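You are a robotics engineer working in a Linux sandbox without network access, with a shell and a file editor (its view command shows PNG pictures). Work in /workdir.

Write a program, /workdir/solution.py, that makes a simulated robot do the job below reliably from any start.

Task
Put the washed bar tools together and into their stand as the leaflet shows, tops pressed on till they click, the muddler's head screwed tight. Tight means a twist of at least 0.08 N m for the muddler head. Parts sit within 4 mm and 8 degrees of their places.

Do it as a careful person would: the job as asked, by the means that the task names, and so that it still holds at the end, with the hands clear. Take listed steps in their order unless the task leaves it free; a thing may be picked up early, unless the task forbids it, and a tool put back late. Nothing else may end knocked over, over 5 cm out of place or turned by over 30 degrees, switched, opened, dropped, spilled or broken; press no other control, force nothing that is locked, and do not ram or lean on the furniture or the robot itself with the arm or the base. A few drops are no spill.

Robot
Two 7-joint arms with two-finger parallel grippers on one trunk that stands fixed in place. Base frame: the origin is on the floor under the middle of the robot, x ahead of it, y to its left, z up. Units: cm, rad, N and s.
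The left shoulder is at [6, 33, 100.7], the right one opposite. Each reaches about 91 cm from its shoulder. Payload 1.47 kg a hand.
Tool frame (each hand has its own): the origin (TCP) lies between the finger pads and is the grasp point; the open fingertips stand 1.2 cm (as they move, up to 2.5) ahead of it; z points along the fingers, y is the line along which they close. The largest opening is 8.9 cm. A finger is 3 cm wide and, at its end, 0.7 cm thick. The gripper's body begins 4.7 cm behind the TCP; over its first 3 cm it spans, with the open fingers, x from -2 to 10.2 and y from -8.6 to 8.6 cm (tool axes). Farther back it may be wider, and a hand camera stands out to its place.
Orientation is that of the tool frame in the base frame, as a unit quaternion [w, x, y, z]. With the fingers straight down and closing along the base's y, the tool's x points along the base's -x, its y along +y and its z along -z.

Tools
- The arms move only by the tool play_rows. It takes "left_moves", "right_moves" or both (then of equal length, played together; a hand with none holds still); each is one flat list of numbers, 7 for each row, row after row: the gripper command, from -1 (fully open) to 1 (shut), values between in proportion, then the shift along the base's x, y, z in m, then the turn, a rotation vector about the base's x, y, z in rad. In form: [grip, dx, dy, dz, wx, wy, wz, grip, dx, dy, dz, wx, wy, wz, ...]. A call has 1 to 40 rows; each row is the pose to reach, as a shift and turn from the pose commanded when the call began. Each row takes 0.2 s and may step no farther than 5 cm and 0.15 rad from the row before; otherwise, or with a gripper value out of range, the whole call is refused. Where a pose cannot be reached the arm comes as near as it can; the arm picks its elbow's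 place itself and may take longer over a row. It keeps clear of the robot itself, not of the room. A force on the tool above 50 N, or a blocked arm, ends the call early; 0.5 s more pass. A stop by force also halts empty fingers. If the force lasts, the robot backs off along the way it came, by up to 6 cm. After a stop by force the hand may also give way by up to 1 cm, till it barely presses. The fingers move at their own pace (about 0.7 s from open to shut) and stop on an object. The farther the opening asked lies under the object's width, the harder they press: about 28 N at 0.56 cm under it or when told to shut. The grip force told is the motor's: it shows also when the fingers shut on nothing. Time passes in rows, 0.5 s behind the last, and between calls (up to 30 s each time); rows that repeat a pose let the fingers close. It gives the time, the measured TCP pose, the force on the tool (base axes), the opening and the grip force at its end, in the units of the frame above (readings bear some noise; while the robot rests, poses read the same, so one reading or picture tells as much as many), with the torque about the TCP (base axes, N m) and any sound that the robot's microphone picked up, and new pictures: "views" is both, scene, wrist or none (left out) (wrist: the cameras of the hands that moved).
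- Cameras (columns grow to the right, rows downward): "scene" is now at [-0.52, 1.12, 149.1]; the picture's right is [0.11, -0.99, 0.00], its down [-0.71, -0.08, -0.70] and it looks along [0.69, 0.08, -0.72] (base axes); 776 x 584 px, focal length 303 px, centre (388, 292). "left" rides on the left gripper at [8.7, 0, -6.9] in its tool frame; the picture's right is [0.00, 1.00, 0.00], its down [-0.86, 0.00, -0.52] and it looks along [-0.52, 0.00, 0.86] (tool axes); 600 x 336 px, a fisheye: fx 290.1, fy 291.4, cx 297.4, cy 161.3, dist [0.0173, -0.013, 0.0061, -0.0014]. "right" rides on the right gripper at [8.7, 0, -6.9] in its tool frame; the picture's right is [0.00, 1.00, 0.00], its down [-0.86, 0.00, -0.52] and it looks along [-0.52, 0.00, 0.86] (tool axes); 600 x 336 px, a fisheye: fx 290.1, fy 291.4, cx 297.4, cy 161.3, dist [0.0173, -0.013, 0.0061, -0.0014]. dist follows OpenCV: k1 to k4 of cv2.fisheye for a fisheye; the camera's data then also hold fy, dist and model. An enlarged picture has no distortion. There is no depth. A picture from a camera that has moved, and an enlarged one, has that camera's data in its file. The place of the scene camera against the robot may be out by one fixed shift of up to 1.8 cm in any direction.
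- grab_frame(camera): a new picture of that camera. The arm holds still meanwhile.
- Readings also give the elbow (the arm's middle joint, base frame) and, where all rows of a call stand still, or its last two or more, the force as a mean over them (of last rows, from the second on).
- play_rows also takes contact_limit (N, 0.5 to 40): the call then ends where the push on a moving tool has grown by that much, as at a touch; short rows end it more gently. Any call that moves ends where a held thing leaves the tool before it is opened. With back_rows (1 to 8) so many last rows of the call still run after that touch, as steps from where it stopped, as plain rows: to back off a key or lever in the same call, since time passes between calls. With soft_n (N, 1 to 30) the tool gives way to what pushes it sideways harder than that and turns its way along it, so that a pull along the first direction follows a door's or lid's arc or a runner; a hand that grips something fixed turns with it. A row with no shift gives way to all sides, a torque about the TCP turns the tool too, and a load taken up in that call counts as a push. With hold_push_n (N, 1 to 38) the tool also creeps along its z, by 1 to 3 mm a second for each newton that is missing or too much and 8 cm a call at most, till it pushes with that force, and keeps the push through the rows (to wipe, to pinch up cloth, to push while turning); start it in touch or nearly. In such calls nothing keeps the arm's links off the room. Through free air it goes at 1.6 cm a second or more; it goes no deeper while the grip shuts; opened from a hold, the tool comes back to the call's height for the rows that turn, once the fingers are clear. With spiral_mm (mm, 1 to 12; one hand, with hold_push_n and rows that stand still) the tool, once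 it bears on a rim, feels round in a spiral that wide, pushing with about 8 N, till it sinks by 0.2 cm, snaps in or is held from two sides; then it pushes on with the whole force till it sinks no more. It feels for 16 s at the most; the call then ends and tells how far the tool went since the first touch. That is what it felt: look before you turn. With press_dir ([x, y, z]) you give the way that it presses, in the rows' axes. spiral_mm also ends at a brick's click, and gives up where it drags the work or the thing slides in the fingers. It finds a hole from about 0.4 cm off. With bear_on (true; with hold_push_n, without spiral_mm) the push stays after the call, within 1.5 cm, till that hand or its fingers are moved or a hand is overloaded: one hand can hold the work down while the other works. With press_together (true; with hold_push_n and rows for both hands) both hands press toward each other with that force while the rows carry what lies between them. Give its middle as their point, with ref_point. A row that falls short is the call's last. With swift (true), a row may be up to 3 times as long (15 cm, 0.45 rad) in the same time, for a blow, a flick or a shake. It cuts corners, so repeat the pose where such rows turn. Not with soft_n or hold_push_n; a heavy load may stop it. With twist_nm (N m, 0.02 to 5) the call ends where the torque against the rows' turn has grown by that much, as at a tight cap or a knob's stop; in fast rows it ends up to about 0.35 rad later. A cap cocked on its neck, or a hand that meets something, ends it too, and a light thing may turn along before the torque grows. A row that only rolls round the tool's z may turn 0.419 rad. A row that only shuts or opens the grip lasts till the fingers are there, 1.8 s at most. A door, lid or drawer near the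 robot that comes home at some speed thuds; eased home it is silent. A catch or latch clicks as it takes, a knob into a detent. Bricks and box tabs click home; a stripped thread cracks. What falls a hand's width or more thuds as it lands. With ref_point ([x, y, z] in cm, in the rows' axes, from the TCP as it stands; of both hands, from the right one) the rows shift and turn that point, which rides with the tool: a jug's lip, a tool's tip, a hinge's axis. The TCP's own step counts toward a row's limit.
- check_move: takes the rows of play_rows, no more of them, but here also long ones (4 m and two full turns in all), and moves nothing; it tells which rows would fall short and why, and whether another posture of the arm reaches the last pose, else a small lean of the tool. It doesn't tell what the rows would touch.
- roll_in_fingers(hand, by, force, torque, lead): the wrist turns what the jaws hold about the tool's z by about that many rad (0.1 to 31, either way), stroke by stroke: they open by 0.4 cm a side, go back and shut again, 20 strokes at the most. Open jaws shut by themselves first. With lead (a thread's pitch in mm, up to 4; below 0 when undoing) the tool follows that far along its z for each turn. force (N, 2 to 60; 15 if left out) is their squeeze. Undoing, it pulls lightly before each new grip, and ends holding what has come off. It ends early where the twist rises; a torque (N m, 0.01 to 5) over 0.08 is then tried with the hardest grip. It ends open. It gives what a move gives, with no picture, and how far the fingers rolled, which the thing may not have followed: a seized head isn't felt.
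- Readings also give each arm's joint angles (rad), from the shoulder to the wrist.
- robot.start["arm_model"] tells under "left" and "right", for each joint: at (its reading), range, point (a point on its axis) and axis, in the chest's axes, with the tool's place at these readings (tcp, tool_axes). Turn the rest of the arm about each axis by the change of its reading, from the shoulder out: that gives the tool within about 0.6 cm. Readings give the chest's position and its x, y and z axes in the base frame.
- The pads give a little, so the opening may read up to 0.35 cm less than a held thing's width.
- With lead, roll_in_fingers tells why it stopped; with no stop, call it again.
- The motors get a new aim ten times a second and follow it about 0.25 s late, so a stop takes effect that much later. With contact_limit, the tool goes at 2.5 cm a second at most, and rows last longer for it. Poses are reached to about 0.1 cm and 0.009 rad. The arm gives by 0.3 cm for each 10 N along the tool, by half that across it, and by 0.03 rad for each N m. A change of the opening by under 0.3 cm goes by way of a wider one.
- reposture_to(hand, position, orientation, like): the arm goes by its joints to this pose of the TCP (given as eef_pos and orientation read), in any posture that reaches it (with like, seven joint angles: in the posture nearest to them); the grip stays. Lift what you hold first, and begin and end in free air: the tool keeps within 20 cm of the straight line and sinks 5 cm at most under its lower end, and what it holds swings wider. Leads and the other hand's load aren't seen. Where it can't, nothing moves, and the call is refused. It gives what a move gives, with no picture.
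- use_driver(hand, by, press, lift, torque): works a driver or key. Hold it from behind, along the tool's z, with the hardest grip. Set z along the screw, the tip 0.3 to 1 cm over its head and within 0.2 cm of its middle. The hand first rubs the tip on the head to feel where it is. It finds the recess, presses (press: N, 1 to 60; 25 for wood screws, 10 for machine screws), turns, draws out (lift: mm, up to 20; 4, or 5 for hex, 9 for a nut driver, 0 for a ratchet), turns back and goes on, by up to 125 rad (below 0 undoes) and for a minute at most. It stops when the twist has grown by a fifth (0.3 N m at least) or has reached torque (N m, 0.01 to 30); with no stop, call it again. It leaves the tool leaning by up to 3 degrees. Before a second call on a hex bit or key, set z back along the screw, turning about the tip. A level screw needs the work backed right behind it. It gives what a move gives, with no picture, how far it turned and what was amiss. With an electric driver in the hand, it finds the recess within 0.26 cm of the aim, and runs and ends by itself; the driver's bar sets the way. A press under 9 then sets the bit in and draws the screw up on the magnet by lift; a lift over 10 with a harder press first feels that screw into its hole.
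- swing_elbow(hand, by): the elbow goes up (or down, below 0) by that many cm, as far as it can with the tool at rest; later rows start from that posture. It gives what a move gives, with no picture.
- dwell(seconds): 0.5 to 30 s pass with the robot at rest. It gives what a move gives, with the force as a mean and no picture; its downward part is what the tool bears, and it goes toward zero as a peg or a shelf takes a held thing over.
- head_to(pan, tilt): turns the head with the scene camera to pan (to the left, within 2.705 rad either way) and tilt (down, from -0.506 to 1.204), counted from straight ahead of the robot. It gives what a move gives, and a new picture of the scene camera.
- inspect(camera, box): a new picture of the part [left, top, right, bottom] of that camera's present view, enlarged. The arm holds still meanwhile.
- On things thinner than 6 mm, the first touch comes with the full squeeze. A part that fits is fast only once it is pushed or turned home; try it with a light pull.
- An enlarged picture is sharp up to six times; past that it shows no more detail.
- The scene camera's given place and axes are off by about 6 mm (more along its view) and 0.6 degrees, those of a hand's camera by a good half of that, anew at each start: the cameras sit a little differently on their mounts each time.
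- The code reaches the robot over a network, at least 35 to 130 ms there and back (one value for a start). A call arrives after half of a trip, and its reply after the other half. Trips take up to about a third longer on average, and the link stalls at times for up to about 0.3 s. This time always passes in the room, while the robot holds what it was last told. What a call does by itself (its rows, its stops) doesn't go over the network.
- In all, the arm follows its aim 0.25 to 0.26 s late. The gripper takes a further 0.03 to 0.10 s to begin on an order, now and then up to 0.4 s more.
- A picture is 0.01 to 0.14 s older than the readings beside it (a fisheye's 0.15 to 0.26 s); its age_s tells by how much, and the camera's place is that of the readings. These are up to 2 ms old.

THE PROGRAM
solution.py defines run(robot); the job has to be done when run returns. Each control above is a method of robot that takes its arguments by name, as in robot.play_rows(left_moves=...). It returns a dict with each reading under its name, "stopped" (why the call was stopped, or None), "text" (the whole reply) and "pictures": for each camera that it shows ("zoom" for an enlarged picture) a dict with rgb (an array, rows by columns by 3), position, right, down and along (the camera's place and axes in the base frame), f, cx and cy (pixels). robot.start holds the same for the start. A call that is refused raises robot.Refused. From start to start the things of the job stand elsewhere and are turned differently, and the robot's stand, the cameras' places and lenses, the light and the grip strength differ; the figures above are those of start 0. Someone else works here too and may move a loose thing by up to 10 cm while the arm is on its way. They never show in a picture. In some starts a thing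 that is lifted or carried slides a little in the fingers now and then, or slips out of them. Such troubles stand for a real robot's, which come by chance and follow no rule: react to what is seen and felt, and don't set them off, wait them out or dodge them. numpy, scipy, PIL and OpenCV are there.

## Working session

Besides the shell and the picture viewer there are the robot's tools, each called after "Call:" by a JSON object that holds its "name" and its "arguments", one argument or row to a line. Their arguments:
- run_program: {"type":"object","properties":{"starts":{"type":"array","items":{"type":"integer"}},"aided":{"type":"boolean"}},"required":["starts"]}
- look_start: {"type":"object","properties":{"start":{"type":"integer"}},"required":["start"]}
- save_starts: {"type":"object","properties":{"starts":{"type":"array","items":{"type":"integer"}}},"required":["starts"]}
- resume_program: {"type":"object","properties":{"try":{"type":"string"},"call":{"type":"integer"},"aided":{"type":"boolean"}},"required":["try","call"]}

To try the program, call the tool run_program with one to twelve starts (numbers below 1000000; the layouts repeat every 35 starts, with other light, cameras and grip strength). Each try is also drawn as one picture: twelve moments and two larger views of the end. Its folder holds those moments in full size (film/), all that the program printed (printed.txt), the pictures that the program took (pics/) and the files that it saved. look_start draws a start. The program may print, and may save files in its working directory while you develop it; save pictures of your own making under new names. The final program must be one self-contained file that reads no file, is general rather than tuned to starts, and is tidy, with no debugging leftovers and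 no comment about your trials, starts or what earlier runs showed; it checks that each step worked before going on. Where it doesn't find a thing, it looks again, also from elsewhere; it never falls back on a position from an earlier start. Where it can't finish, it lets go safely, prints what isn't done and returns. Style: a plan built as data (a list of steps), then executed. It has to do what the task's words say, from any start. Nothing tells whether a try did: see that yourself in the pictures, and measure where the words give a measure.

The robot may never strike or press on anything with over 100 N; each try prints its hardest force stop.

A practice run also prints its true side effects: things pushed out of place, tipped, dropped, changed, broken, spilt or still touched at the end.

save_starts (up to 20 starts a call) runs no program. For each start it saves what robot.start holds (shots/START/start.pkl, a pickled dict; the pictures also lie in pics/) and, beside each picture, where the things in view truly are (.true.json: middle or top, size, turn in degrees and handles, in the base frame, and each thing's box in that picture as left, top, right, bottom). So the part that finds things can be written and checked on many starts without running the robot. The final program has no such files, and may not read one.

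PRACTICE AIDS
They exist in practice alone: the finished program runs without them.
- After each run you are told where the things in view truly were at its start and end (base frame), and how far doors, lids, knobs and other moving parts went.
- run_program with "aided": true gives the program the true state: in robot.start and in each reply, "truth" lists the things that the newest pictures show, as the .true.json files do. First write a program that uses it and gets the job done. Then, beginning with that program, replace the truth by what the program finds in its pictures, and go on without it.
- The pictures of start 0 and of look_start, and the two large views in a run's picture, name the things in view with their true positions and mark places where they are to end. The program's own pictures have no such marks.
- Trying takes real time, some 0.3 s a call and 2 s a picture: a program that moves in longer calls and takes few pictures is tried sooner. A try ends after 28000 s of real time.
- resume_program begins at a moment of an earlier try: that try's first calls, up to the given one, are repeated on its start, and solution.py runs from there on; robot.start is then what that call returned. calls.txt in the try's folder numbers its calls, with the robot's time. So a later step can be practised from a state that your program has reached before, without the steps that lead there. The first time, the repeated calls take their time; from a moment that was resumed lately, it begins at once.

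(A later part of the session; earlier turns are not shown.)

```bash
cd /workdir/dev/src; cat p3_shapes.py p8_plan.py
```

```text
# --------------------------------------------------------------------------
# The shapes of the things
# --------------------------------------------------------------------------

COUNTER = 80.0
HOLE_DEPTH = 3.2


def circle(radius, step):
    """Unit vectors round the z axis, about step apart at this radius."""
    a = np.linspace(0, 2 * np.pi, int(2 * np.pi * radius / step) + 6, endpoint=False)
    return np.c_[np.cos(a), np.sin(a), np.zeros_like(a)]


# Bounds on log(red / green), log(blue / green) and log(brightness / the picture's median).
COLOURS = {
    'brass': ((0.1, 0.7), (-2.6, -0.6), (-1.6, 9)), 'yellow': ((0.05, 0.45), (-9, -1.25), (-1, 9)),
    'wood': ((0.28, 0.75), (-1.4, -0.5), (-1.5, 0.5)), 'dark wood': ((0.2, 0.9), (-1.1, -0.12), (-9, -0.25)),
    'red glass': ((0.28, 2.0), (-1.3, 0.0), (-9, 0.3)), 'red': ((0.65, 9), (-0.7, 0.2), (-1.2, 9)),
    'cream': ((-0.05, 0.35), (-0.75, 0.05), (-1, 9)), 'white': ((-0.08, 0.25), (-0.55, 0.1), (-0.6, 9)),
    'steel': ((-0.12, 0.24), (-0.55, 0.12), (-1.3, 9)), 'green': ((-9, 0.05), (-9, -0.45), (-9, 9)),
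    'black': ((-0.3, 0.4), (-0.6, 0.3), (-9, -0.8)),
}
VIVID = ('red', 'yellow')
Mark = namedtuple('Mark', 'height colour')


class Turned:
    """A turned part: its profile (height, radius) from the foot up, the corners (by number) or other circles
    that show all round, and its colours as (from height, to height, name). It may have a blade on its end, or a
    hollow: the height of its open end, and the height and radius of a circle that shows through that end alone.
    A band of a vivid colour is its mark.
    """

    def __init__(self, profile, rings=(), colours=(), blade=None, hollow=None):
        self.z, self.r = np.array([(profile[0][0], 0), *profile, (profile[-1][0], 0)], float).T
        self.z += 1e-5 * np.arange(len(self.z))
        self.rings, self.colours, self.blade = rings, colours, blade
        self.mark = next((Mark((low + high) / 2, colour) for low, high, colour in colours if colour in VIVID), None)
        self.hollow = hollow and Hollow(*hollow, self.r.max() - 0.25)
        self.normals = unit(np.c_[np.diff(self.z), -np.diff(self.r)])
        self.skin, self.skin_normals = self._surface(0.45 if self.r.max() < 4 else 0.9)
        self.length, self.radius = self.skin[:, 2].max(), max(self.r.max(), self.skin[:, 1].max())
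        self.centre, self.bound = self.length / 2 * UP, np.hypot(self.length / 2, self.radius)

    def radius_at(self, z):
        return np.interp(z, self.z[1:-1], self.r[1:-1], left=0, right=0)

    def sag(self, axes):
        """How far the lowest point lies under the middle, for each direction of the axis."""
        return (norm(axes[:, :2])[:, None] * self.r - axes[:, 2:] * (self.z - self.length / 2)).max(1)

    def depth(self, points):
        """How far each point lies inside."""
        return self.radius_at(points[:, 2]) - norm(points[:, :2])

    def _surface(self, step):
        points, normals = [self.z[-1] * UP[None]], [UP[None]]
        for z0, z1, r0, r1, (out, up) in zip(self.z, self.z[1:], self.r, self.r[1:], self.normals):
            for t in np.linspace(0, 1, int(np.hypot(z1 - z0, r1 - r0) / step) + 1, endpoint=False):
                r = r0 + t * (r1 - r0)
                c = circle(r, step)
                points.append(r * c + (z0 + t * (z1 - z0)) * UP)
                normals.append(out * c + up * UP)
        if self.blade:
            points.append(self.blade.outward(self.blade.disc.skin))
            normals.append(unit(self.blade.disc.skin_normals @ self.blade.axes.T))
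        return np.vstack(points), np.vstack(normals)

    def patches(self, eye):
        """For each band of colour, some points on it that face the eye."""
        facing = self.skin[(unit(eye - self.skin) * self.skin_normals).sum(1) > 0.35]
        for low, high, colour in self.colours:
            points = facing[(facing[:, 2] > low) & (facing[:, 2] < high)]
            yield colour, points[np.linspace(0, len(points) - 1, min(len(points), 24)).astype(int)]

    def edges(self, eye, step):
        """Points on the edges that show from the eye, and the edges' directions."""
        points, tangents = [], []
        reach, facing = np.hypot(eye[0], eye[1]) + 1e-9, np.arctan2(eye[1], eye[0])
        for z0, z1, r0, r1, (out, up) in zip(self.z, self.z[1:], self.r, self.r[1:], self.normals):
            cosine = (r0 - up * (eye[2] - z0) / out) / reach if out > 0.01 else 2
            if abs(cosine) < 1:
                n = int(np.hypot(z1 - z0, r1 - r0) / step) + 1
                t = (np.arange(n)[:, None] + 0.5) / n
                for a in (facing + np.arccos(cosine), facing - np.arccos(cosine)):
                    c = np.array([np.cos(a), np.sin(a), 0])
                    a0, a1 = r0 * c + z0 * UP, r1 * c + z1 * UP
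                    points.append(a0 + t * (a1 - a0))
                    tangents.append(np.tile(unit(a1 - a0), (n, 1)))
        corners = list(zip(self.z[1:-1], self.r[1:-1]))
        for i, (z, r) in enumerate(corners + [ring for ring in self.rings if isinstance(ring, tuple)]):
            c = circle(r, step)
            if i < len(corners) and i not in self.rings:
                front = [out * (c @ eye - r) + up * (eye[2] - z) > 0 for out, up in self.normals[i:i + 2]]
                c = c[front[0] != front[1]]
            points.append(r * c + z * UP)
            tangents.append(np.c_[-c[:, 1], c[:, 0], c[:, 2]])
        points, tangents = np.vstack(points), np.vstack(tangents)
        shown = ~self.hides(points, eye, -0.04)
        points, tangents = [points[shown]], [tangents[shown]]
        if self.blade:
            rim, along = self.blade.disc.edges(self.blade.inward(eye), step)
            points.append(self.blade.outward(rim))
            tangents.append(along @ self.blade.axes.T)
        return np.vstack(points), np.vstack(tangents)

    def hides(self, points, eye, margin=0.0):
        """Which points have this part between them and the eye."""
        way = unit(eye - points) + 1e-9
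        t = (self.z[1:-1] - points[:, 2:]) / way[:, 2:]
        crossings = points[:, None, :2] + t[..., None] * way[:, None, :2]
        hidden = ((t > 0.1) & (norm(crossings) < self.r[1:-1] + margin)).any(1)
        t = -(points[:, :2] * way[:, :2]).sum(1) / (way[:, :2] ** 2).sum(1)
        nearest = points + np.maximum(t, 0.2)[:, None] * way
        radius = self.radius_at(nearest[:, 2])
        hidden |= (radius > 0) & (norm(nearest[:, :2]) < radius + margin)
        if self.blade:
            hidden |= self.blade.disc.hides(self.blade.inward(points), self.blade.inward(eye), margin)
        return hidden


class Hollow(namedtuple('Hollow', 'end height radius mouth')):
    def edges(self, eye, step):
        c, part_way = circle(self.radius, step), (self.end - self.height) / (eye[2] - self.height + 1e-9)
        c = c[(norm(self.radius * c + part_way * level(eye - self.radius * c)) < self.mouth) & (0 < part_way < 1)]
        return self.radius * c + self.height * UP, np.cross(UP, c)


class Foot:
    """The lowest stretch of a part."""

    def __init__(self, shape, height):
        self.shape, self.height, self.skin = shape, height, shape.skin

    def edges(self, eye, step):
        points, tangents = self.shape.edges(eye, step)
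        return points[points[:, 2] < self.height], tangents[points[:, 2] < self.height]

    def patches(self, eye):
        return ()


class Blade:
    """A disc or lens, narrowed by a factor, that faces along a part's x with its middle at a height."""

    def __init__(self, disc, narrowing, height):
        self.disc = disc
        self.axes = np.array([[0, 0, 1], [narrowing, 0, 0], [0, 1, 0]], float)
        self.origin = np.array([-disc.length / 2, 0, height])

    def outward(self, points):
        return points @ self.axes.T + self.origin

    def inward(self, points):
        return (points - self.origin) @ np.linalg.inv(self.axes).T


def lens(half_thickness, radius):
    return Turned([(half_thickness * (np.sin(a) - np.sin(-1.35)), radius * np.cos(a))
                   for a in np.linspace(-1.35, 1.35, 9)])


Hole = namedtuple('Hole', 'x y radius')


class Block:
    """A block with holes in its top; the origin lies in the top, x points away from the robot."""

    def __init__(self, low, high, height, holes):
        self.low, self.high, self.height = np.array(low), np.array(high), height
        self.holes = {name: Hole(*hole) for name, hole in holes.items()}
        self.solid = Boxes([box([*low, -height], [*high, 0])])
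        self.skin = self.solid.skin
        self.centre, self.bound = self.solid.centres[0], norm(self.solid.halves[0])

    def seat(self, name, depth):
        """The point that lies this deep in the hole of this name."""
        hole = self.holes[name]
        return np.array([hole.x, hole.y, -depth])

    def depth(self, points):
        """How far each point lies inside."""
        off_holes = [np.maximum(norm(points[:, :2] - [hole.x, hole.y]) - hole.radius, -HOLE_DEPTH - points[:, 2])
                     for hole in self.holes.values()]
        return np.min([-self.solid.distance(points), *off_holes], 0)

    def patches(self, eye):
        return ()

    def edges(self, eye, step):
        points, tangents = [], []
        for hole in self.holes.values():
            c = circle(hole.radius, step)
            points.append(hole.radius * c + [hole.x, hole.y, 0])
            tangents.append(np.c_[-c[:, 1], c[:, 0], c[:, 2]])
        (x0, y0), (x1, y1) = self.low, self.high
        corners = np.array([[x0, y0, 0], [x1, y0, 0], [x1, y1, 0], [x0, y1, 0]])
        for a, b in zip(corners, np.roll(corners, 1, 0)):
            t = np.linspace(0.02, 0.98, int(norm(b - a) / step / 2))[:, None]
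            points.append(a + t * (b - a))
            tangents.append(np.tile(unit(b - a), (len(t), 1)))
        return np.vstack(points), np.vstack(tangents)

    def hides(self, points, eye, margin=0.0):
        return self.solid.hides(points, eye, -0.03)


SYRUP = [(0, 2.5), (10.7, 2.5), (13.3, 1.25), (15.3, 1.25)]
SHAPES = {
    'stand': Block((-8.2, -14.6), (7.8, 11.0), height=4.0, holes={
        'body': (3.4, 7.2, 2.6), 'julep': (6, 0, 0.66), 'stirrer 1': (6, -6.8, 0.5), 'stirrer 2': (6, -12.2, 0.5),
        'bottle': (0, 0, 2.0), 'handle': (0, -6.4, 1.2), 'reamer': (0, -12.2, 0.95),
        'large thimble': (-5.2, 8.2, 1.8), 'small thimble': (-5.8, 3.0, 1.4), 'pick 1': (-6.2, -2.0, 0.265),
        'pick 2': (-6.2, -5.6, 0.265), 'pick 3': (-6.2, -9.2, 0.265), 'pick 4': (-6.2, -12.8, 0.265)}),
    'rack': Block((-23.7, -5.5), (1.75, 5.5), height=3.8, holes={
        'julep': (0, 0, 0.66), 'stirrer 1': (-6.05, 3.5, 0.5), 'stirrer 2': (-6.05, -3.5, 0.5),
        'pick 1': (-16.9, 3.5, 0.265), 'pick 2': (-16.9, -3.5, 0.265), 'pick 3': (-11.5, 3.5, 0.265),
        'pick 4': (-11.5, -3.5, 0.265), 'pourer': (-22.0, 3.5, 0.68), 'spare': (-22.0, -3.5, 0.9)}),
    'body': Turned([(0, 2.27), (9.8, 2.83)], [1], [(1, 9.5, 'brass')]),
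    'top': Turned([(0, 2.36), (0.65, 2.4), (0.7, 2.8), (1.5, 2.85), (2.3, 2.65), (3.0, 2.35), (3.7, 1.27),
                   (4.95, 1.27), (5.1, 1.12)], [8], [(1, 5.2, 'brass')]),
    'cap': Turned([(0, 1.57), (2.0, 1.57), (2.1, 1.44)], [2, (0, 1.38)], [(0.3, 2.2, 'brass')], hollow=(0, 1.5, 1.38)),
    'bottle': Turned([(0, 1.9), (5.7, 1.9), (6.8, 1.68), (7.85, 1.05), (9.6, 1.05)], [1, 4, (3.3, 1.9), (9.6, 0.66)],
                     [(0.3, 3.1, 'red glass'), (3.5, 5.5, 'cream'), (5.9, 9.5, 'red glass')]),
    'pourer': Turned([(0, 0.43), (0.2, 0.55), (1.3, 0.55), (1.3, 1.02), (2.3, 1.02), (2.3, 0.38), (4.5, 0.2)], [4, 6],
                     [(1.4, 4.6, 'steel')]),
    'handle': Turned([(0, 1.1), (12.33, 1.1), (12.43, 1.05), (12.43, 0.38), (13.7, 0.38), (13.8, 0.31)], [2, 5],
                     [(0.5, 12, 'dark wood')]),
    'head': Turned([(0, 1.35), (2.3, 1.35), (2.6, 1.12)], [1], [(0.3, 2.7, 'white')], hollow=(0, 0.01, 0.42)),
    'reamer': Turned([(0, 0.83), (8, 0.83), (8, 1.62), (9.2, 1.62), (11.3, 1.05), (12.6, 0.2)], [],
                     [(0.5, 7.5, 'wood'), (8.2, 12.4, 'yellow')]),
    'large thimble': Turned([(0, 1.55), (0.15, 1.7), (6.6, 1.7)], [2], [(0.5, 6.5, 'steel')], hollow=(6.6, 0.4, 1.6)),
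    'small thimble': Turned([(0, 1.15), (0.15, 1.3), (5.4, 1.3)], [2], [(0.5, 5.3, 'steel')], hollow=(5.4, 0.4, 1.2)),
    'pick': Turned([(0, 0.1), (0.5, 0.17), (7.65, 0.17), (7.65, 0.59), (8.65, 0.59), (9, 0.24)], [4, 5],
                   [(7.9, 9.1, 'red')]),
    'stirrer': Turned([(0, 0.25), (0.15, 0.4), (4.1, 0.4), (4.5, 0.27), (15.2, 0.27)], [], [(0.5, 18.5, 'brass')],
                      Blade(lens(0.25, 1.8), 0.6, 16.9)),
    'julep': Turned([(0, 0.42), (0.15, 0.57), (8.4, 0.57), (9, 0.35)], [], [(0.5, 8.5, 'black')],
                    Blade(Turned([(0, 2.48), (0.2, 2.48)], [0, 1]), 1, 11.5)),
    'red syrup': Turned(SYRUP, [(5.3, 2.5), (9.1, 2.5)], [(0.3, 4.5, 'red glass'), (9.5, 12.5, 'red glass')]),
    'green syrup': Turned(SYRUP, [(5.3, 2.5), (9.1, 2.5)], [(0.3, 4.5, 'green'), (9.5, 12.5, 'green')]),
    'carafe': Turned([(0, 5.15), (3, 5.45), (11.1, 3.55), (11.1, 5.1), (11.6, 5.1), (11.6, 1.95), (18.75, 5.7)],
                     [4, 6], [(12, 18.7, 'cream')]),
    'kettle': Turned([(0, 8.8), (2, 8.8), (2, 8.1), (21.3, 5.9), (23.8, 2)], [1, 3], [(0.2, 1.9, 'black')]),
    'cup': Turned([(0, 3), (2.5, 4.7), (6.45, 5.5)], [2]),
}


class Thing:
    """A named thing and where it is believed to be (None while that is unknown).

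    A faint thing is one that was missed in a picture although it had not moved. One that is astray may lie at any
    tilt, and one that has tumbled may stand on either end. A block's pose follows the close views of the hand that
    works at it; its anchor is where the head sees it.
    """

    def __init__(self, name, pose=None):
        self.name, self.pose, self.last_pose, self.anchor = name, pose, None, None
        self.faint, self.astray, self.tumbled, self.searches = False, False, False, 0
        self.kind = name.rstrip(' 1234')
        self.shape = SHAPES[self.kind]

    @property
    def middle(self):
        return self.pose.apply(self.shape.centre)

    def cloud(self):
        return self.pose.apply(self.shape.skin)

    def lose(self, astray=False):
        self.last_pose, self.pose, self.astray, self.searches = self.pose, None, astray, 0

    def on_counter(self):
        return isinstance(self.shape, Turned) and self.cloud()[:, 2].min() < COUNTER + 0.3


# --------------------------------------------------------------------------
# The plan
# --------------------------------------------------------------------------

Step = namedtuple('Step', 'action part')
BACK_ROWS = [
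    Step(Job.put, 'body'),
    Step(Job.press_on, 'top'),
    Step(Job.press_on, 'cap'),
    Step(Job.put, 'stirrer 2'),
    Step(Job.put, 'julep'),
    Step(Job.put, 'stirrer 1'),
    Step(Job.put, 'reamer'),
    Step(Job.put, 'handle'),
    Step(Job.put, 'bottle'),
    Step(Job.press_on, 'pourer'),
    Step(Job.put, 'head'),
    Step(Job.screw, 'head'),
]
FRONT_ROW = [
    Step(Job.put, 'large thimble'),
    Step(Job.put, 'small thimble'),
    Step(Job.put, 'pick 1'),
    Step(Job.put, 'pick 2'),
    Step(Job.put, 'pick 3'),
    Step(Job.put, 'pick 4'),
]
PLAN = BACK_ROWS + FRONT_ROW
# The front row bars the way to the muddler, so the back rows are checked and mended before it is begun.
ROUNDS = (BACK_ROWS, PLAN, PLAN, PLAN)
ATTEMPTS = 6
PATIENCE = 4500  # s


def is_done(job, step):
    thing = job.world[step.part]
    return job.world.in_place(thing) and (step.action is Job.put or thing in job.fastened)


def is_ready(job, step):
    """Whether the step's part is in sight, and what it goes on is in place."""
    thing = job.world[step.part]
    host = job.world.goal(thing).host
    return thing.pose and (not host or job.world.in_place(host))


def attempt(job, step):
    """Try a step once, and look at what has come of it; False if there is no use in trying again for now."""
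    if job.link.readings['t'] > PATIENCE:
        raise Trouble('the job takes too long')
    trouble = job.safely(step.action, job, job.world[step.part])
    job.safely(job.lookout.keep_track)
    return not isinstance(trouble, Stuck)


def run(robot):
    job = Job(robot)
    try:
        job.begin()
        for steps in ROUNDS:
            for step in steps:
                for _ in range(ATTEMPTS):
                    if is_done(job, step) or not is_ready(job, step) or not attempt(job, step):
                        break
            job.safely(job.lookout.look_over)
            if all(is_done(job, step) for step in PLAN):
                break
    except Exception as trouble:
        print(f'stopped: {trouble}')
    undone = [f'{step.action.__name__} {step.part}' for step in PLAN if not is_done(job, step)]
    print('not done: ' + ', '.join(undone) if undone else 'all done')
```

```bash
cd /workdir/dev/src; cat p4_vision.py
```

```text
# --------------------------------------------------------------------------
# Pictures, and fitting shapes to them
# --------------------------------------------------------------------------

Match = namedtuple('Match', 'view points normals targets')
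Fit = namedtuple('Fit', 'pose score')


def nudge(x):
    """The small motion of six numbers: a shift and a rotation vector."""
    return Pose(x[:3], turn(x[3:]))


def sample(image, uv):
    flat = uv.reshape(-1, 2).astype(np.float32)
    rows = -(-len(flat) // 1000) or 1
    grid = np.resize(flat, (rows, 1000, 2)) if len(flat) else np.zeros((1, 1000, 2), np.float32)
    values = cv2.remap(image, grid, None, cv2.INTER_LINEAR, borderMode=cv2.BORDER_REPLICATE)
    return values.reshape(rows * 1000, -1)[:len(flat)].reshape(*uv.shape[:-1], -1 if len(flat) else 3)


class Camera:
    """A camera, and the correction to its stated place."""

    def __init__(self, name, doubt):
        self.name = name
        self.doubt = np.array([doubt] * 3 + [0.012] * 3)
        self.mount = Pose()


class View:
    """A picture, where it was taken from, and the robot's parts that may stand in it, as (pose, boxes, margin)."""

    def __init__(self, picture, camera, limbs):
        self.camera, self.limbs = camera, limbs
        u, _, vt = np.linalg.svd(np.column_stack([picture['right'], picture['down'], picture['along']]))
        self.stated = Pose(picture['position'], u @ vt)
        self.f = np.array([picture['f'], picture.get('fy', picture['f'])])
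        self.centre = np.array([picture['cx'], picture['cy']]) - 0.5
        self.fisheye = picture['dist'] if picture.get('model') == 'fisheye' else None
        self.size = np.array(picture['rgb'].shape[1::-1])
        self.rgb = np.asarray(picture['rgb'])
        self.image = cv2.GaussianBlur(np.sqrt(self.rgb / self.rgb.mean() + 0.02).astype(np.float32), (0, 0), 0.8)
        self.correction, self.novel = Pose(), np.ones(self.rgb.shape[:2], np.uint8)
        self._grain, self._tint = {}, {}

    @property
    def pose(self):
        return self.stated @ self.camera.mount @ self.correction

    def project(self, points, pose=None):
        q = (pose or self.pose).local(points)
        if self.fisheye is None:
            return self.centre + self.f * q[..., :2] / np.maximum(q[..., 2:], 1e-3)
        r = norm(q[..., :2]) + 1e-9
        a = np.arctan2(r, q[..., 2])
        bent = a * np.polyval([*self.fisheye[::-1], 1], a * a)
        return self.centre + self.f * q[..., :2] * (bent / r)[..., None]

    def rays(self, uv):
        """The ways that pixels of an enlarged picture look."""
        return unit(np.c_[(uv - self.centre) / self.f, np.ones(len(uv))] @ self.pose.R.T)

    def inside(self, uv, border=2):
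        return ((uv > border) & (uv < self.size - 1 - border)).all(-1)

    def pixel_size(self, point):
        return norm(point - self.pose.p) / self.f[0]

    def clear(self, points, others):
        """Which points lie in the picture with no limb or other thing in front of them."""
        eye = self.pose.p
        shown = self.inside(self.project(points))
        for pose, boxes, margin in self.limbs:
            if shown.any():
                shown[shown] = ~boxes.hides(pose.local(points[shown]), pose.local(eye), margin)
        if not shown.any():
            return shown
        middle = points[shown].mean(0)
        way, spread = unit(middle - eye), norm(points[shown] - middle).max()
        for other in others:
            if shown.any() and norm(np.cross(other.middle - eye, way)) < other.shape.bound + spread:
                shown[shown] = ~other.shape.hides(other.pose.local(points[shown]), other.pose.local(eye), 0.05)
        return shown

    def grain(self, blur):
        """The way edges run at each pixel, as a vector of twice their angle; short where they are faint."""
        if blur not in self._grain:
            gx, gy = (cv2.Sobel(self.image, cv2.CV_32F, *d, scale=1 / 8) for d in ((1, 0), (0, 1)))
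            xx, yy, xy = (cv2.GaussianBlur(a.sum(2), (0, 0), blur) for a in (gx * gx, gy * gy, gx * gy))
            self._grain[blur] = np.dstack([xx - yy, 2 * xy]) / (xx + yy + 0.02 ** 2)[..., None]
        return self._grain[blur]

    def open_ground(self, low, high, z=COUNTER):
        """Where an enlarged picture looks past the robot onto a level rectangle."""
        uv = np.mgrid[3:self.size[1]:6, 3:self.size[0]:6][::-1].transpose(1, 2, 0)
        rays, eye = self.rays(uv.reshape(-1, 2)), self.pose.p
        points = eye + rays * (z - eye[2]) / np.minimum(rays[:, 2:], -0.1)
        shown = self.clear(points, ()) & ((points[:, :2] > low) & (points[:, :2] < high)).all(1)
        return cv2.erode(cv2.resize(shown.reshape(uv.shape[:2]).astype(np.uint8), self.size), np.ones((25, 25)))

    def changes(self, earlier):
        """Where the picture differs from an earlier one of the same view."""
        low, high = (spread(earlier.image, np.ones((3, 3))) for spread in (cv2.erode, cv2.dilate))
        changed = np.uint8(norm(cv2.GaussianBlur(self.image - np.clip(self.image, low, high), (0, 0), 1)) > 0.04)
        _, labels, stats, _ = cv2.connectedComponentsWithStats(changed)
        return cv2.dilate(changed & (stats[labels, cv2.CC_STAT_AREA] > 25), np.ones((7, 7)))

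    def mark_unexplained(self, things, solid=False):
        """Take the things' edges, or all that the turned ones cover, out of what is novel."""
        for thing in things:
            uv = self.outline(thing.shape, thing.pose, [other for other in things if other is not thing], 2)[1]
            for u, v in uv:
                cv2.circle(self.novel, (round(u), round(v)), round(0.12 / self.pixel_size(thing.middle)) + 1, 0, -1)
            if solid and len(uv) and isinstance(thing.shape, Turned):
                cv2.fillConvexPoly(self.novel, cv2.convexHull(uv.round().astype(np.int32)), 0)

    def novelty(self, shape, pose, others):
        """For each point of a shape's outline that shows here, whether nothing else explains an edge at it."""
        return sample(self.novel, self.outline(shape, pose, others)[1])[:, 0]

    def tint(self, colour):
        """Where the picture has this colour."""
        if colour not in self._tint:
            logs = np.log(cv2.GaussianBlur(self.rgb.astype(np.float32), (0, 0), 0.8) + 4)
            red, green, blue = logs.transpose(2, 0, 1)
            values = (red - green, blue - green, logs.max(2) - np.log(np.median(self.rgb[::4, ::4]) + 4))
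            within = [(value > low) & (value < high) for value, (low, high) in zip(values, COLOURS[colour])]
            self._tint[colour] = np.all(within, 0).astype(np.uint8)
        return self._tint[colour]

    def shows_mark(self, shape, middles, axes):
        """For many poses at once, whether the part's mark, if it has one, falls on its colour."""
        if not shape.mark:
            return np.ones(len(middles))
        uv = self.project(middles + (shape.mark.height - shape.length / 2) * axes)
        return sample(self.tint(shape.mark.colour), uv)[:, 0] * self.inside(uv)

    def colour_votes(self, shape, pose, others=(), shifts=np.zeros((1, 3))):
        """For each shift of the pose, which of the shape's points in view have the colour they should."""
        votes = [np.zeros((len(shifts), 0))]
        for colour, local in shape.patches(pose.local(self.pose.p)):
            points = pose.apply(local)
            points = points[self.clear(points, others)]
            if len(points):
                votes.append(sample(self.tint(colour), self.project(points + shifts[:, None]))[..., 0])
        return np.hstack(votes)

    def outline(self, shape, pose, others=(), spacing=3.0):
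        """Points on a shape's edges that show here (shape's frame), their pixels and normals."""
        step = max(spacing * self.pixel_size(pose.p), 0.05)
        local, tangents = shape.edges(pose.local(self.pose.p), step)
        points = pose.apply(local)
        uv = self.project(points)
        along = self.project(points + step * tangents @ pose.R.T) - uv
        keep = self.clear(points, others) & (norm(along) > 0.2 * spacing)
        return local[keep], uv[keep], unit(along[keep])[:, ::-1] * [1, -1]

    def support(self, shape, pose, others=(), blur=0.6):
        """How well each point of a shape's outline is borne out, from -1 to 1."""
        _, uv, normals = self.outline(shape, pose, others)
        return (sample(self.grain(blur), uv)[:, :2] * doubled(normals)).sum(1)

    def match(self, shape, pose, reach, others=()):
        """Pair the points of a shape's outline with edges in the picture within reach (cm)."""
        local, uv, normals = self.outline(shape, pose, others)
        width = max(reach / self.pixel_size(pose.p), 1.5)
        offsets = np.arange(-np.ceil(width) - 1, np.ceil(width) + 1.1, 0.5)
        across = uv[:, None] + offsets[:, None] * normals[:, None]
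        sideways = (normals[:, ::-1] * [1, -1])[:, None]
        colours = sum(sample(self.image, across + s * sideways) for s in (-1.2, 0, 1.2)) / 3
        slope = norm(np.gradient(colours, 0.5, axis=1))
        before, here, after = slope[:, :-2], slope[:, 1:-1], slope[:, 2:]
        merit = here / (here + 0.04) * np.exp(-0.7 * (offsets[1:-1] / width) ** 2)
        merit *= (here >= before) & (here >= after) & (here > 0.012)
        at = (np.arange(len(uv)), merit.argmax(1))
        fine = (before[at] - after[at]) / (before[at] + after[at] - 2 * here[at] - 1e-9) / 4
        targets = (uv * normals).sum(1) + offsets[1:-1][at[1]] + fine
        found = merit[at] > 0
        return Match(self, local[found], normals[found], targets[found])


def doubled(normals):
    x, y = normals[..., 0], normals[..., 1]
    return np.stack([x * x - y * y, 2 * x * y], -1)


def misfit(match, pose, camera_pose=None):
    uv = match.view.project(pose.apply(match.points), camera_pose)
    return (uv * match.normals).sum(1) - match.targets


def settle(residuals, x, doubt):
    """Robust least squares (pixels); doubt is each unknown's prior spread about 0, and 0 fixes it."""
    x, free = x.copy(), np.flatnonzero(doubt)
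    r = residuals(x)
    if len(r) < 8:
        return x
    J = np.column_stack([(residuals(x + 1e-4 * np.eye(len(x))[i]) - r) / 1e-4 for i in free])
    step, stiffness = np.zeros(len(free)), (3.0 / doubt[free]) ** 2
    for _ in range(6):
        e = r + J @ step
        weights = 1 / (1 + (e / max(1.5 * np.median(np.abs(e)), 0.4)) ** 2) ** 1.5
        step = -np.linalg.solve((J.T * weights) @ J + np.diag(stiffness), (J.T * weights) @ r + stiffness * x[free])
    x[free] += step
    return x


def colour_factor(votes):
    return np.minimum(1, 0.2 + 1.2 * (votes.sum(1) + 2) / (votes.shape[1] + 3))


def likeness(shape, pose, views, others=()):
    """How well the views bear out a shape's edges, up to 1; few points in view count for little.

    Colours count only on the counter, as shiny parts take on the colour of the wood or fingers round them.
    """
    values = [view.support(shape, pose, others) for view in views]
    weights = np.array([len(v) / (len(v) + 30) for v in values])
    edges = sum(w * v.mean() for w, v in zip(weights, values) if len(v)) / max(weights.sum(), 0.5)
    if pose.apply(shape.skin)[:, 2].min() > COUNTER + 0.3:
        return edges
    return edges * colour_factor(np.hstack([view.colour_votes(shape, pose, others) for view in views]))[0]


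def evidence(shape, pose, views, others):
    """How much speaks for a shape's edges in all, less what speaks against them."""
    return sum((view.support(shape, pose, others) - 0.3).sum() for view in views)


def fit(shape, pose, views, doubt, reaches=(0.4, 0.25, 0.12, 0.06), others=(), frame=None):
    """Move a shape till its edges lie on those in the views.

    doubt gives the freedom along and about (rad) the axes of frame, by default the base's at the shape's foot.
    """
    frame = frame or Pose(pose.p)
    rest, x, doubt = frame.inverse() @ pose, np.zeros(6), np.array(doubt, float)
    for reach in reaches:
        matches = [view.match(shape, frame @ nudge(x) @ rest, reach, others) for view in views]
        x = settle(lambda v: np.concatenate([misfit(m, frame @ nudge(v) @ rest) for m in matches]), x, doubt)
    pose = frame @ nudge(x) @ rest
    return Fit(pose, likeness(shape, pose, views, others))


def best_of(fits):
    return max(fits, key=lambda found: found.score, default=Fit(None, -1))


def register(view, block, others):
    """Turn a view by a hair so that the block shows where it is known to be."""
    x, doubt = np.zeros(6), np.array([0, 0, 0, 0.004, 0.004, 0])
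    for reach in (0.2, 0.1):
        match, uncorrected = view.match(block.shape, block.pose, reach, others), view.stated @ view.camera.mount
        x = settle(lambda v: misfit(match, block.pose, uncorrected @ nudge(v)), x, doubt)
        view.correction = nudge(x)


def scan(view, shape, pose, shifts, others=(), blur=1.5, spacing=5.0):
    """The support for a shape at pose plus each of the shifts, which should be small against its distance."""
    local, _, normals = view.outline(shape, pose, others, spacing)
    if len(local) < 10:
        return np.zeros(len(shifts))
    uv = view.project(pose.apply(local) + shifts[:, None])
    votes = (sample(view.grain(blur), uv) * doubled(normals)).sum(2) * view.inside(uv)
    return votes.sum(1) / (len(local) + 8) * colour_factor(view.colour_votes(shape, pose, others, shifts))


def square(half, step):
    """Level shifts that fill a square."""
    a = np.arange(-half + step / 2, half, step)
    return np.array([(x, y, 0) for x in a for y in a])


def distinct(poses, count):
    """The first few of the poses that differ from each other."""
    kept = []
    for pose in poses:
        if len(kept) < count and all(norm(pose.p - other.p) > 0.6 or pose.axis @ other.axis < 0.9 for other in kept):
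            kept.append(pose)
    return kept


def proposals(shape, poses, half, views, others, count):
    """The most likely places of a shape, each within half of one of the poses."""
    found = []
    for view in views:
        for pose in poses:
            middle = pose.apply(shape.centre)
            if view.inside(view.project(middle), -20):
                size = view.pixel_size(middle)
                step = max(0.3, 2 * size)
                shifts = square(half, step)
                scores = scan(view, shape, pose, shifts, others, blur=round(min(step / size / 2, 3)), spacing=6)
                found.append((scores.max(), pose + shifts[scores.argmax()]))
    return distinct([pose for _, pose in sorted(found, key=lambda f: -f[0])], count)


def calibrate(block, views):
    """Find together where a block stands and how the cameras sit on their mounts."""
    cameras, start = list({view.camera.name: view.camera for view in views}.values()), block.pose
    doubt = np.concatenate([[4, 4, 0, 0, 0, 0.1], *(camera.doubt for camera in cameras)])

    def put(x):
        block.pose = start @ nudge(x[:6])
        for camera, part in zip(cameras, x[6:].reshape(-1, 6)):
            camera.mount = nudge(part)

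    def residuals(x):
        put(x)
        return np.concatenate([misfit(match, block.pose) for match in matches])

    x = np.zeros(len(doubt))
    for reach in (9, 2, 0.6, 0.25, 0.12, 0.06, 0.06):
        matches = []
        for view in views:
            pose = block.pose
            if reach > 0.3:
                shifts = square(reach, max(0.1, reach / 45))
                pose = pose + shifts[scan(view, block.shape, pose, shifts, spacing=8).argmax()]
            matches.append(view.match(block.shape, pose, min(reach, 0.25)))
        x = settle(residuals, x, doubt)
        put(x)


# --------------------------------------------------------------------------
# Finding a part that lies at any tilt
# --------------------------------------------------------------------------

def pose_along(shape, middle, axis):
    """The pose of a part with this middle and axis, its x as far up as it goes."""
    across = unit(np.cross(axis, UP + [1e-4, 0, 0]))
    return Pose(middle - shape.length / 2 * axis, np.column_stack([np.cross(across, axis), across, axis]))


def end_for_end(shape, pose):
    return pose @ Pose(shape.length * UP, about_y(180))


def laid_flat(shape, pose):
    """The poses near this one in which a part would lie on a level surface."""
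    hull = cv2.convexHull(np.float32([*zip(shape.r, shape.z - shape.length / 2)]))[:, 0]
    tilts = [bearing(b - a) for a, b in zip(hull, np.roll(hull, -1, 0))
             if b[1] - a[1] > 0.8 and a @ unit(b - a) < 0.6 and b @ unit(b - a) > -0.6]
    return [pose.turned(turn(np.radians(tilt - pose.tilt) * unit(np.cross(UP, pose.axis))), pose.apply(shape.centre))
            for tilt in tilts if abs(tilt - pose.tilt) < 18]


@functools.cache
def sketches(shape, count=40, step=0.02):
    """A part's outline as seen at every ten degrees from its axis: points, and the piece that each stands for."""
    points, pieces = [], []
    for angle in range(5, 180, 10):
        outline, tangents = shape.edges(shape.centre + about_y(angle) @ (50 * UP), step)
        picks = np.linspace(0, len(outline) - 1, count).astype(int)
        points.append(outline[picks] - shape.centre)
        pieces.append(tangents[picks] * step * len(outline) / count)
    return np.array(points), np.array(pieces)


def sketch_support(view, shape, middles, axes, blur):
    """For many poses at once, how much of a part's outline (cm) the novel edges of a view bear out."""
    to_eye = unit(view.pose.p - middles)
    across = unit(np.cross(axes, to_eye))
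    frames = np.stack([np.cross(across, axes), across, axes], 1)
    angles = np.degrees(np.arccos(0.9999 * (to_eye * axes).sum(1))).astype(int) // 10
    points, pieces = (table[angles] @ frames for table in sketches(shape))
    uv = view.project(middles[:, None] + points)
    along = view.project(middles[:, None] + points + pieces) - uv
    grain = view.grain(int(np.clip(blur / view.pixel_size(middles.mean(0)), 1, 6))) * view.novel[..., None]
    votes = -(sample(grain, uv) * doubled(unit(along))).sum(2) * view.inside(uv)
    votes *= 0.3 + 0.7 * view.shows_mark(shape, middles, axes)[:, None]
    return ((votes - 0.15) * norm(along)).sum(1) * view.pixel_size(middles)


def scatter(chances, rng, count):
    """Pixels of a picture, drawn by their chances."""
    chances = chances.astype(float) + 1e-12
    pixels = rng.choice(chances.size, count, p=chances.ravel() / chances.sum())
    return np.c_[np.divmod(pixels, chances.shape[1])[::-1]]


def by_flank(view, shape, rng, count):
    """Ways for a part to have a flank on a novel edge: the ray to it, its offset from the middle, and the axis."""
    grain = view.grain(2)
    uv = scatter(view.novel * norm(grain) ** 2, rng, count)
    rays, angles = view.rays(uv), np.arctan2(*grain[uv[:, 1], uv[:, 0]].T[::-1]) / 2
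    normals = unit(np.cross(rays, view.rays(uv + np.c_[-np.sin(angles), np.cos(angles)])))
    flat = unit(np.cross(normals, UP))
    slopes = np.where(rng.random(count) < 0.6, rng.choice(6, count) % 4 * np.pi / 2, rng.uniform(0, 2 * np.pi, count))
    axes = np.cos(slopes)[:, None] * flat + np.sin(slopes)[:, None] * np.cross(normals, flat)
    heights, sides = rng.uniform(0, shape.length, (count, 1)), rng.choice([-1, 1], (count, 1))
    return rays, (heights - shape.length / 2) * axes + sides * shape.radius_at(heights) * normals, axes


def by_mark(view, shape, rng, count):
    """The same for a part that has its mark on a novel patch of that colour."""
    rays = view.rays(scatter(view.novel * view.tint(shape.mark.colour), rng, count))
    axes = unit(rng.normal(size=(count, 3)) * np.where(rng.random((count, 1)) < 0.4, [1, 1, 0.05], 1))
    return rays, (shape.mark.height - shape.length / 2) * axes, axes


def tumbled_poses(shape, views, lead, count, base=COUNTER):
    """The most likely poses of a part that rests at or just over a height, grown from the lead view's novel edges."""
    def support(middles, axes, blur):
        afloat = np.maximum(0, np.abs(middles[:, 2] - shape.sag(axes) - base - 2) - 2.1)
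        return sum(sketch_support(view, shape, middles, axes, blur) - 5 * afloat for view in views)

    def sow(rays, offsets, axes):
        z = base + rng.choice([0, 0, 0.7, 3.9], len(axes)) + shape.sag(axes) + offsets[:, 2]
        return lead.pose.p + rays * (z[:, None] - lead.pose.p[2]) / rays[:, 2:] - offsets, axes

    if lead.novel.sum() < 30:
        return []
    rng = np.random.default_rng(0)
    batches = [sow(*seeds(lead, shape, rng, 3000)) for seeds in [by_flank] * 10 + [by_mark] * 10 * bool(shape.mark)]
    best = np.concatenate([support(*batch, 0.3) for batch in batches]).argsort()[-150:]
    middles, axes = (np.vstack(part)[best] for part in zip(*batches))
    for spread in np.geomspace(0.5, 0.08, 10):
        noise = spread * rng.normal(size=(len(middles), 20, 8)) * (np.arange(20) > 1)[:, None]
        slides = noise[..., 6:7] * axes[:, None] + noise[..., 7:] * unit(middles - lead.pose.p)[:, None]
        tried_middles = middles[:, None] + 0.4 * noise[..., :3] + 2 * slides
        tried_axes = unit(axes[:, None] + noise[..., 3:6] / shape.bound)
        tried_axes[:, 1] *= -1
        scores = support(tried_middles.reshape(-1, 3), tried_axes.reshape(-1, 3), 0.1 + spread / 2).reshape(-1, 20)
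        at = np.arange(len(middles)), scores.argmax(1)
        middles, axes = tried_middles[at], tried_axes[at]
    return distinct([pose_along(shape, middles[i], axes[i]) for i in np.argsort(-scores[at])], count)
```

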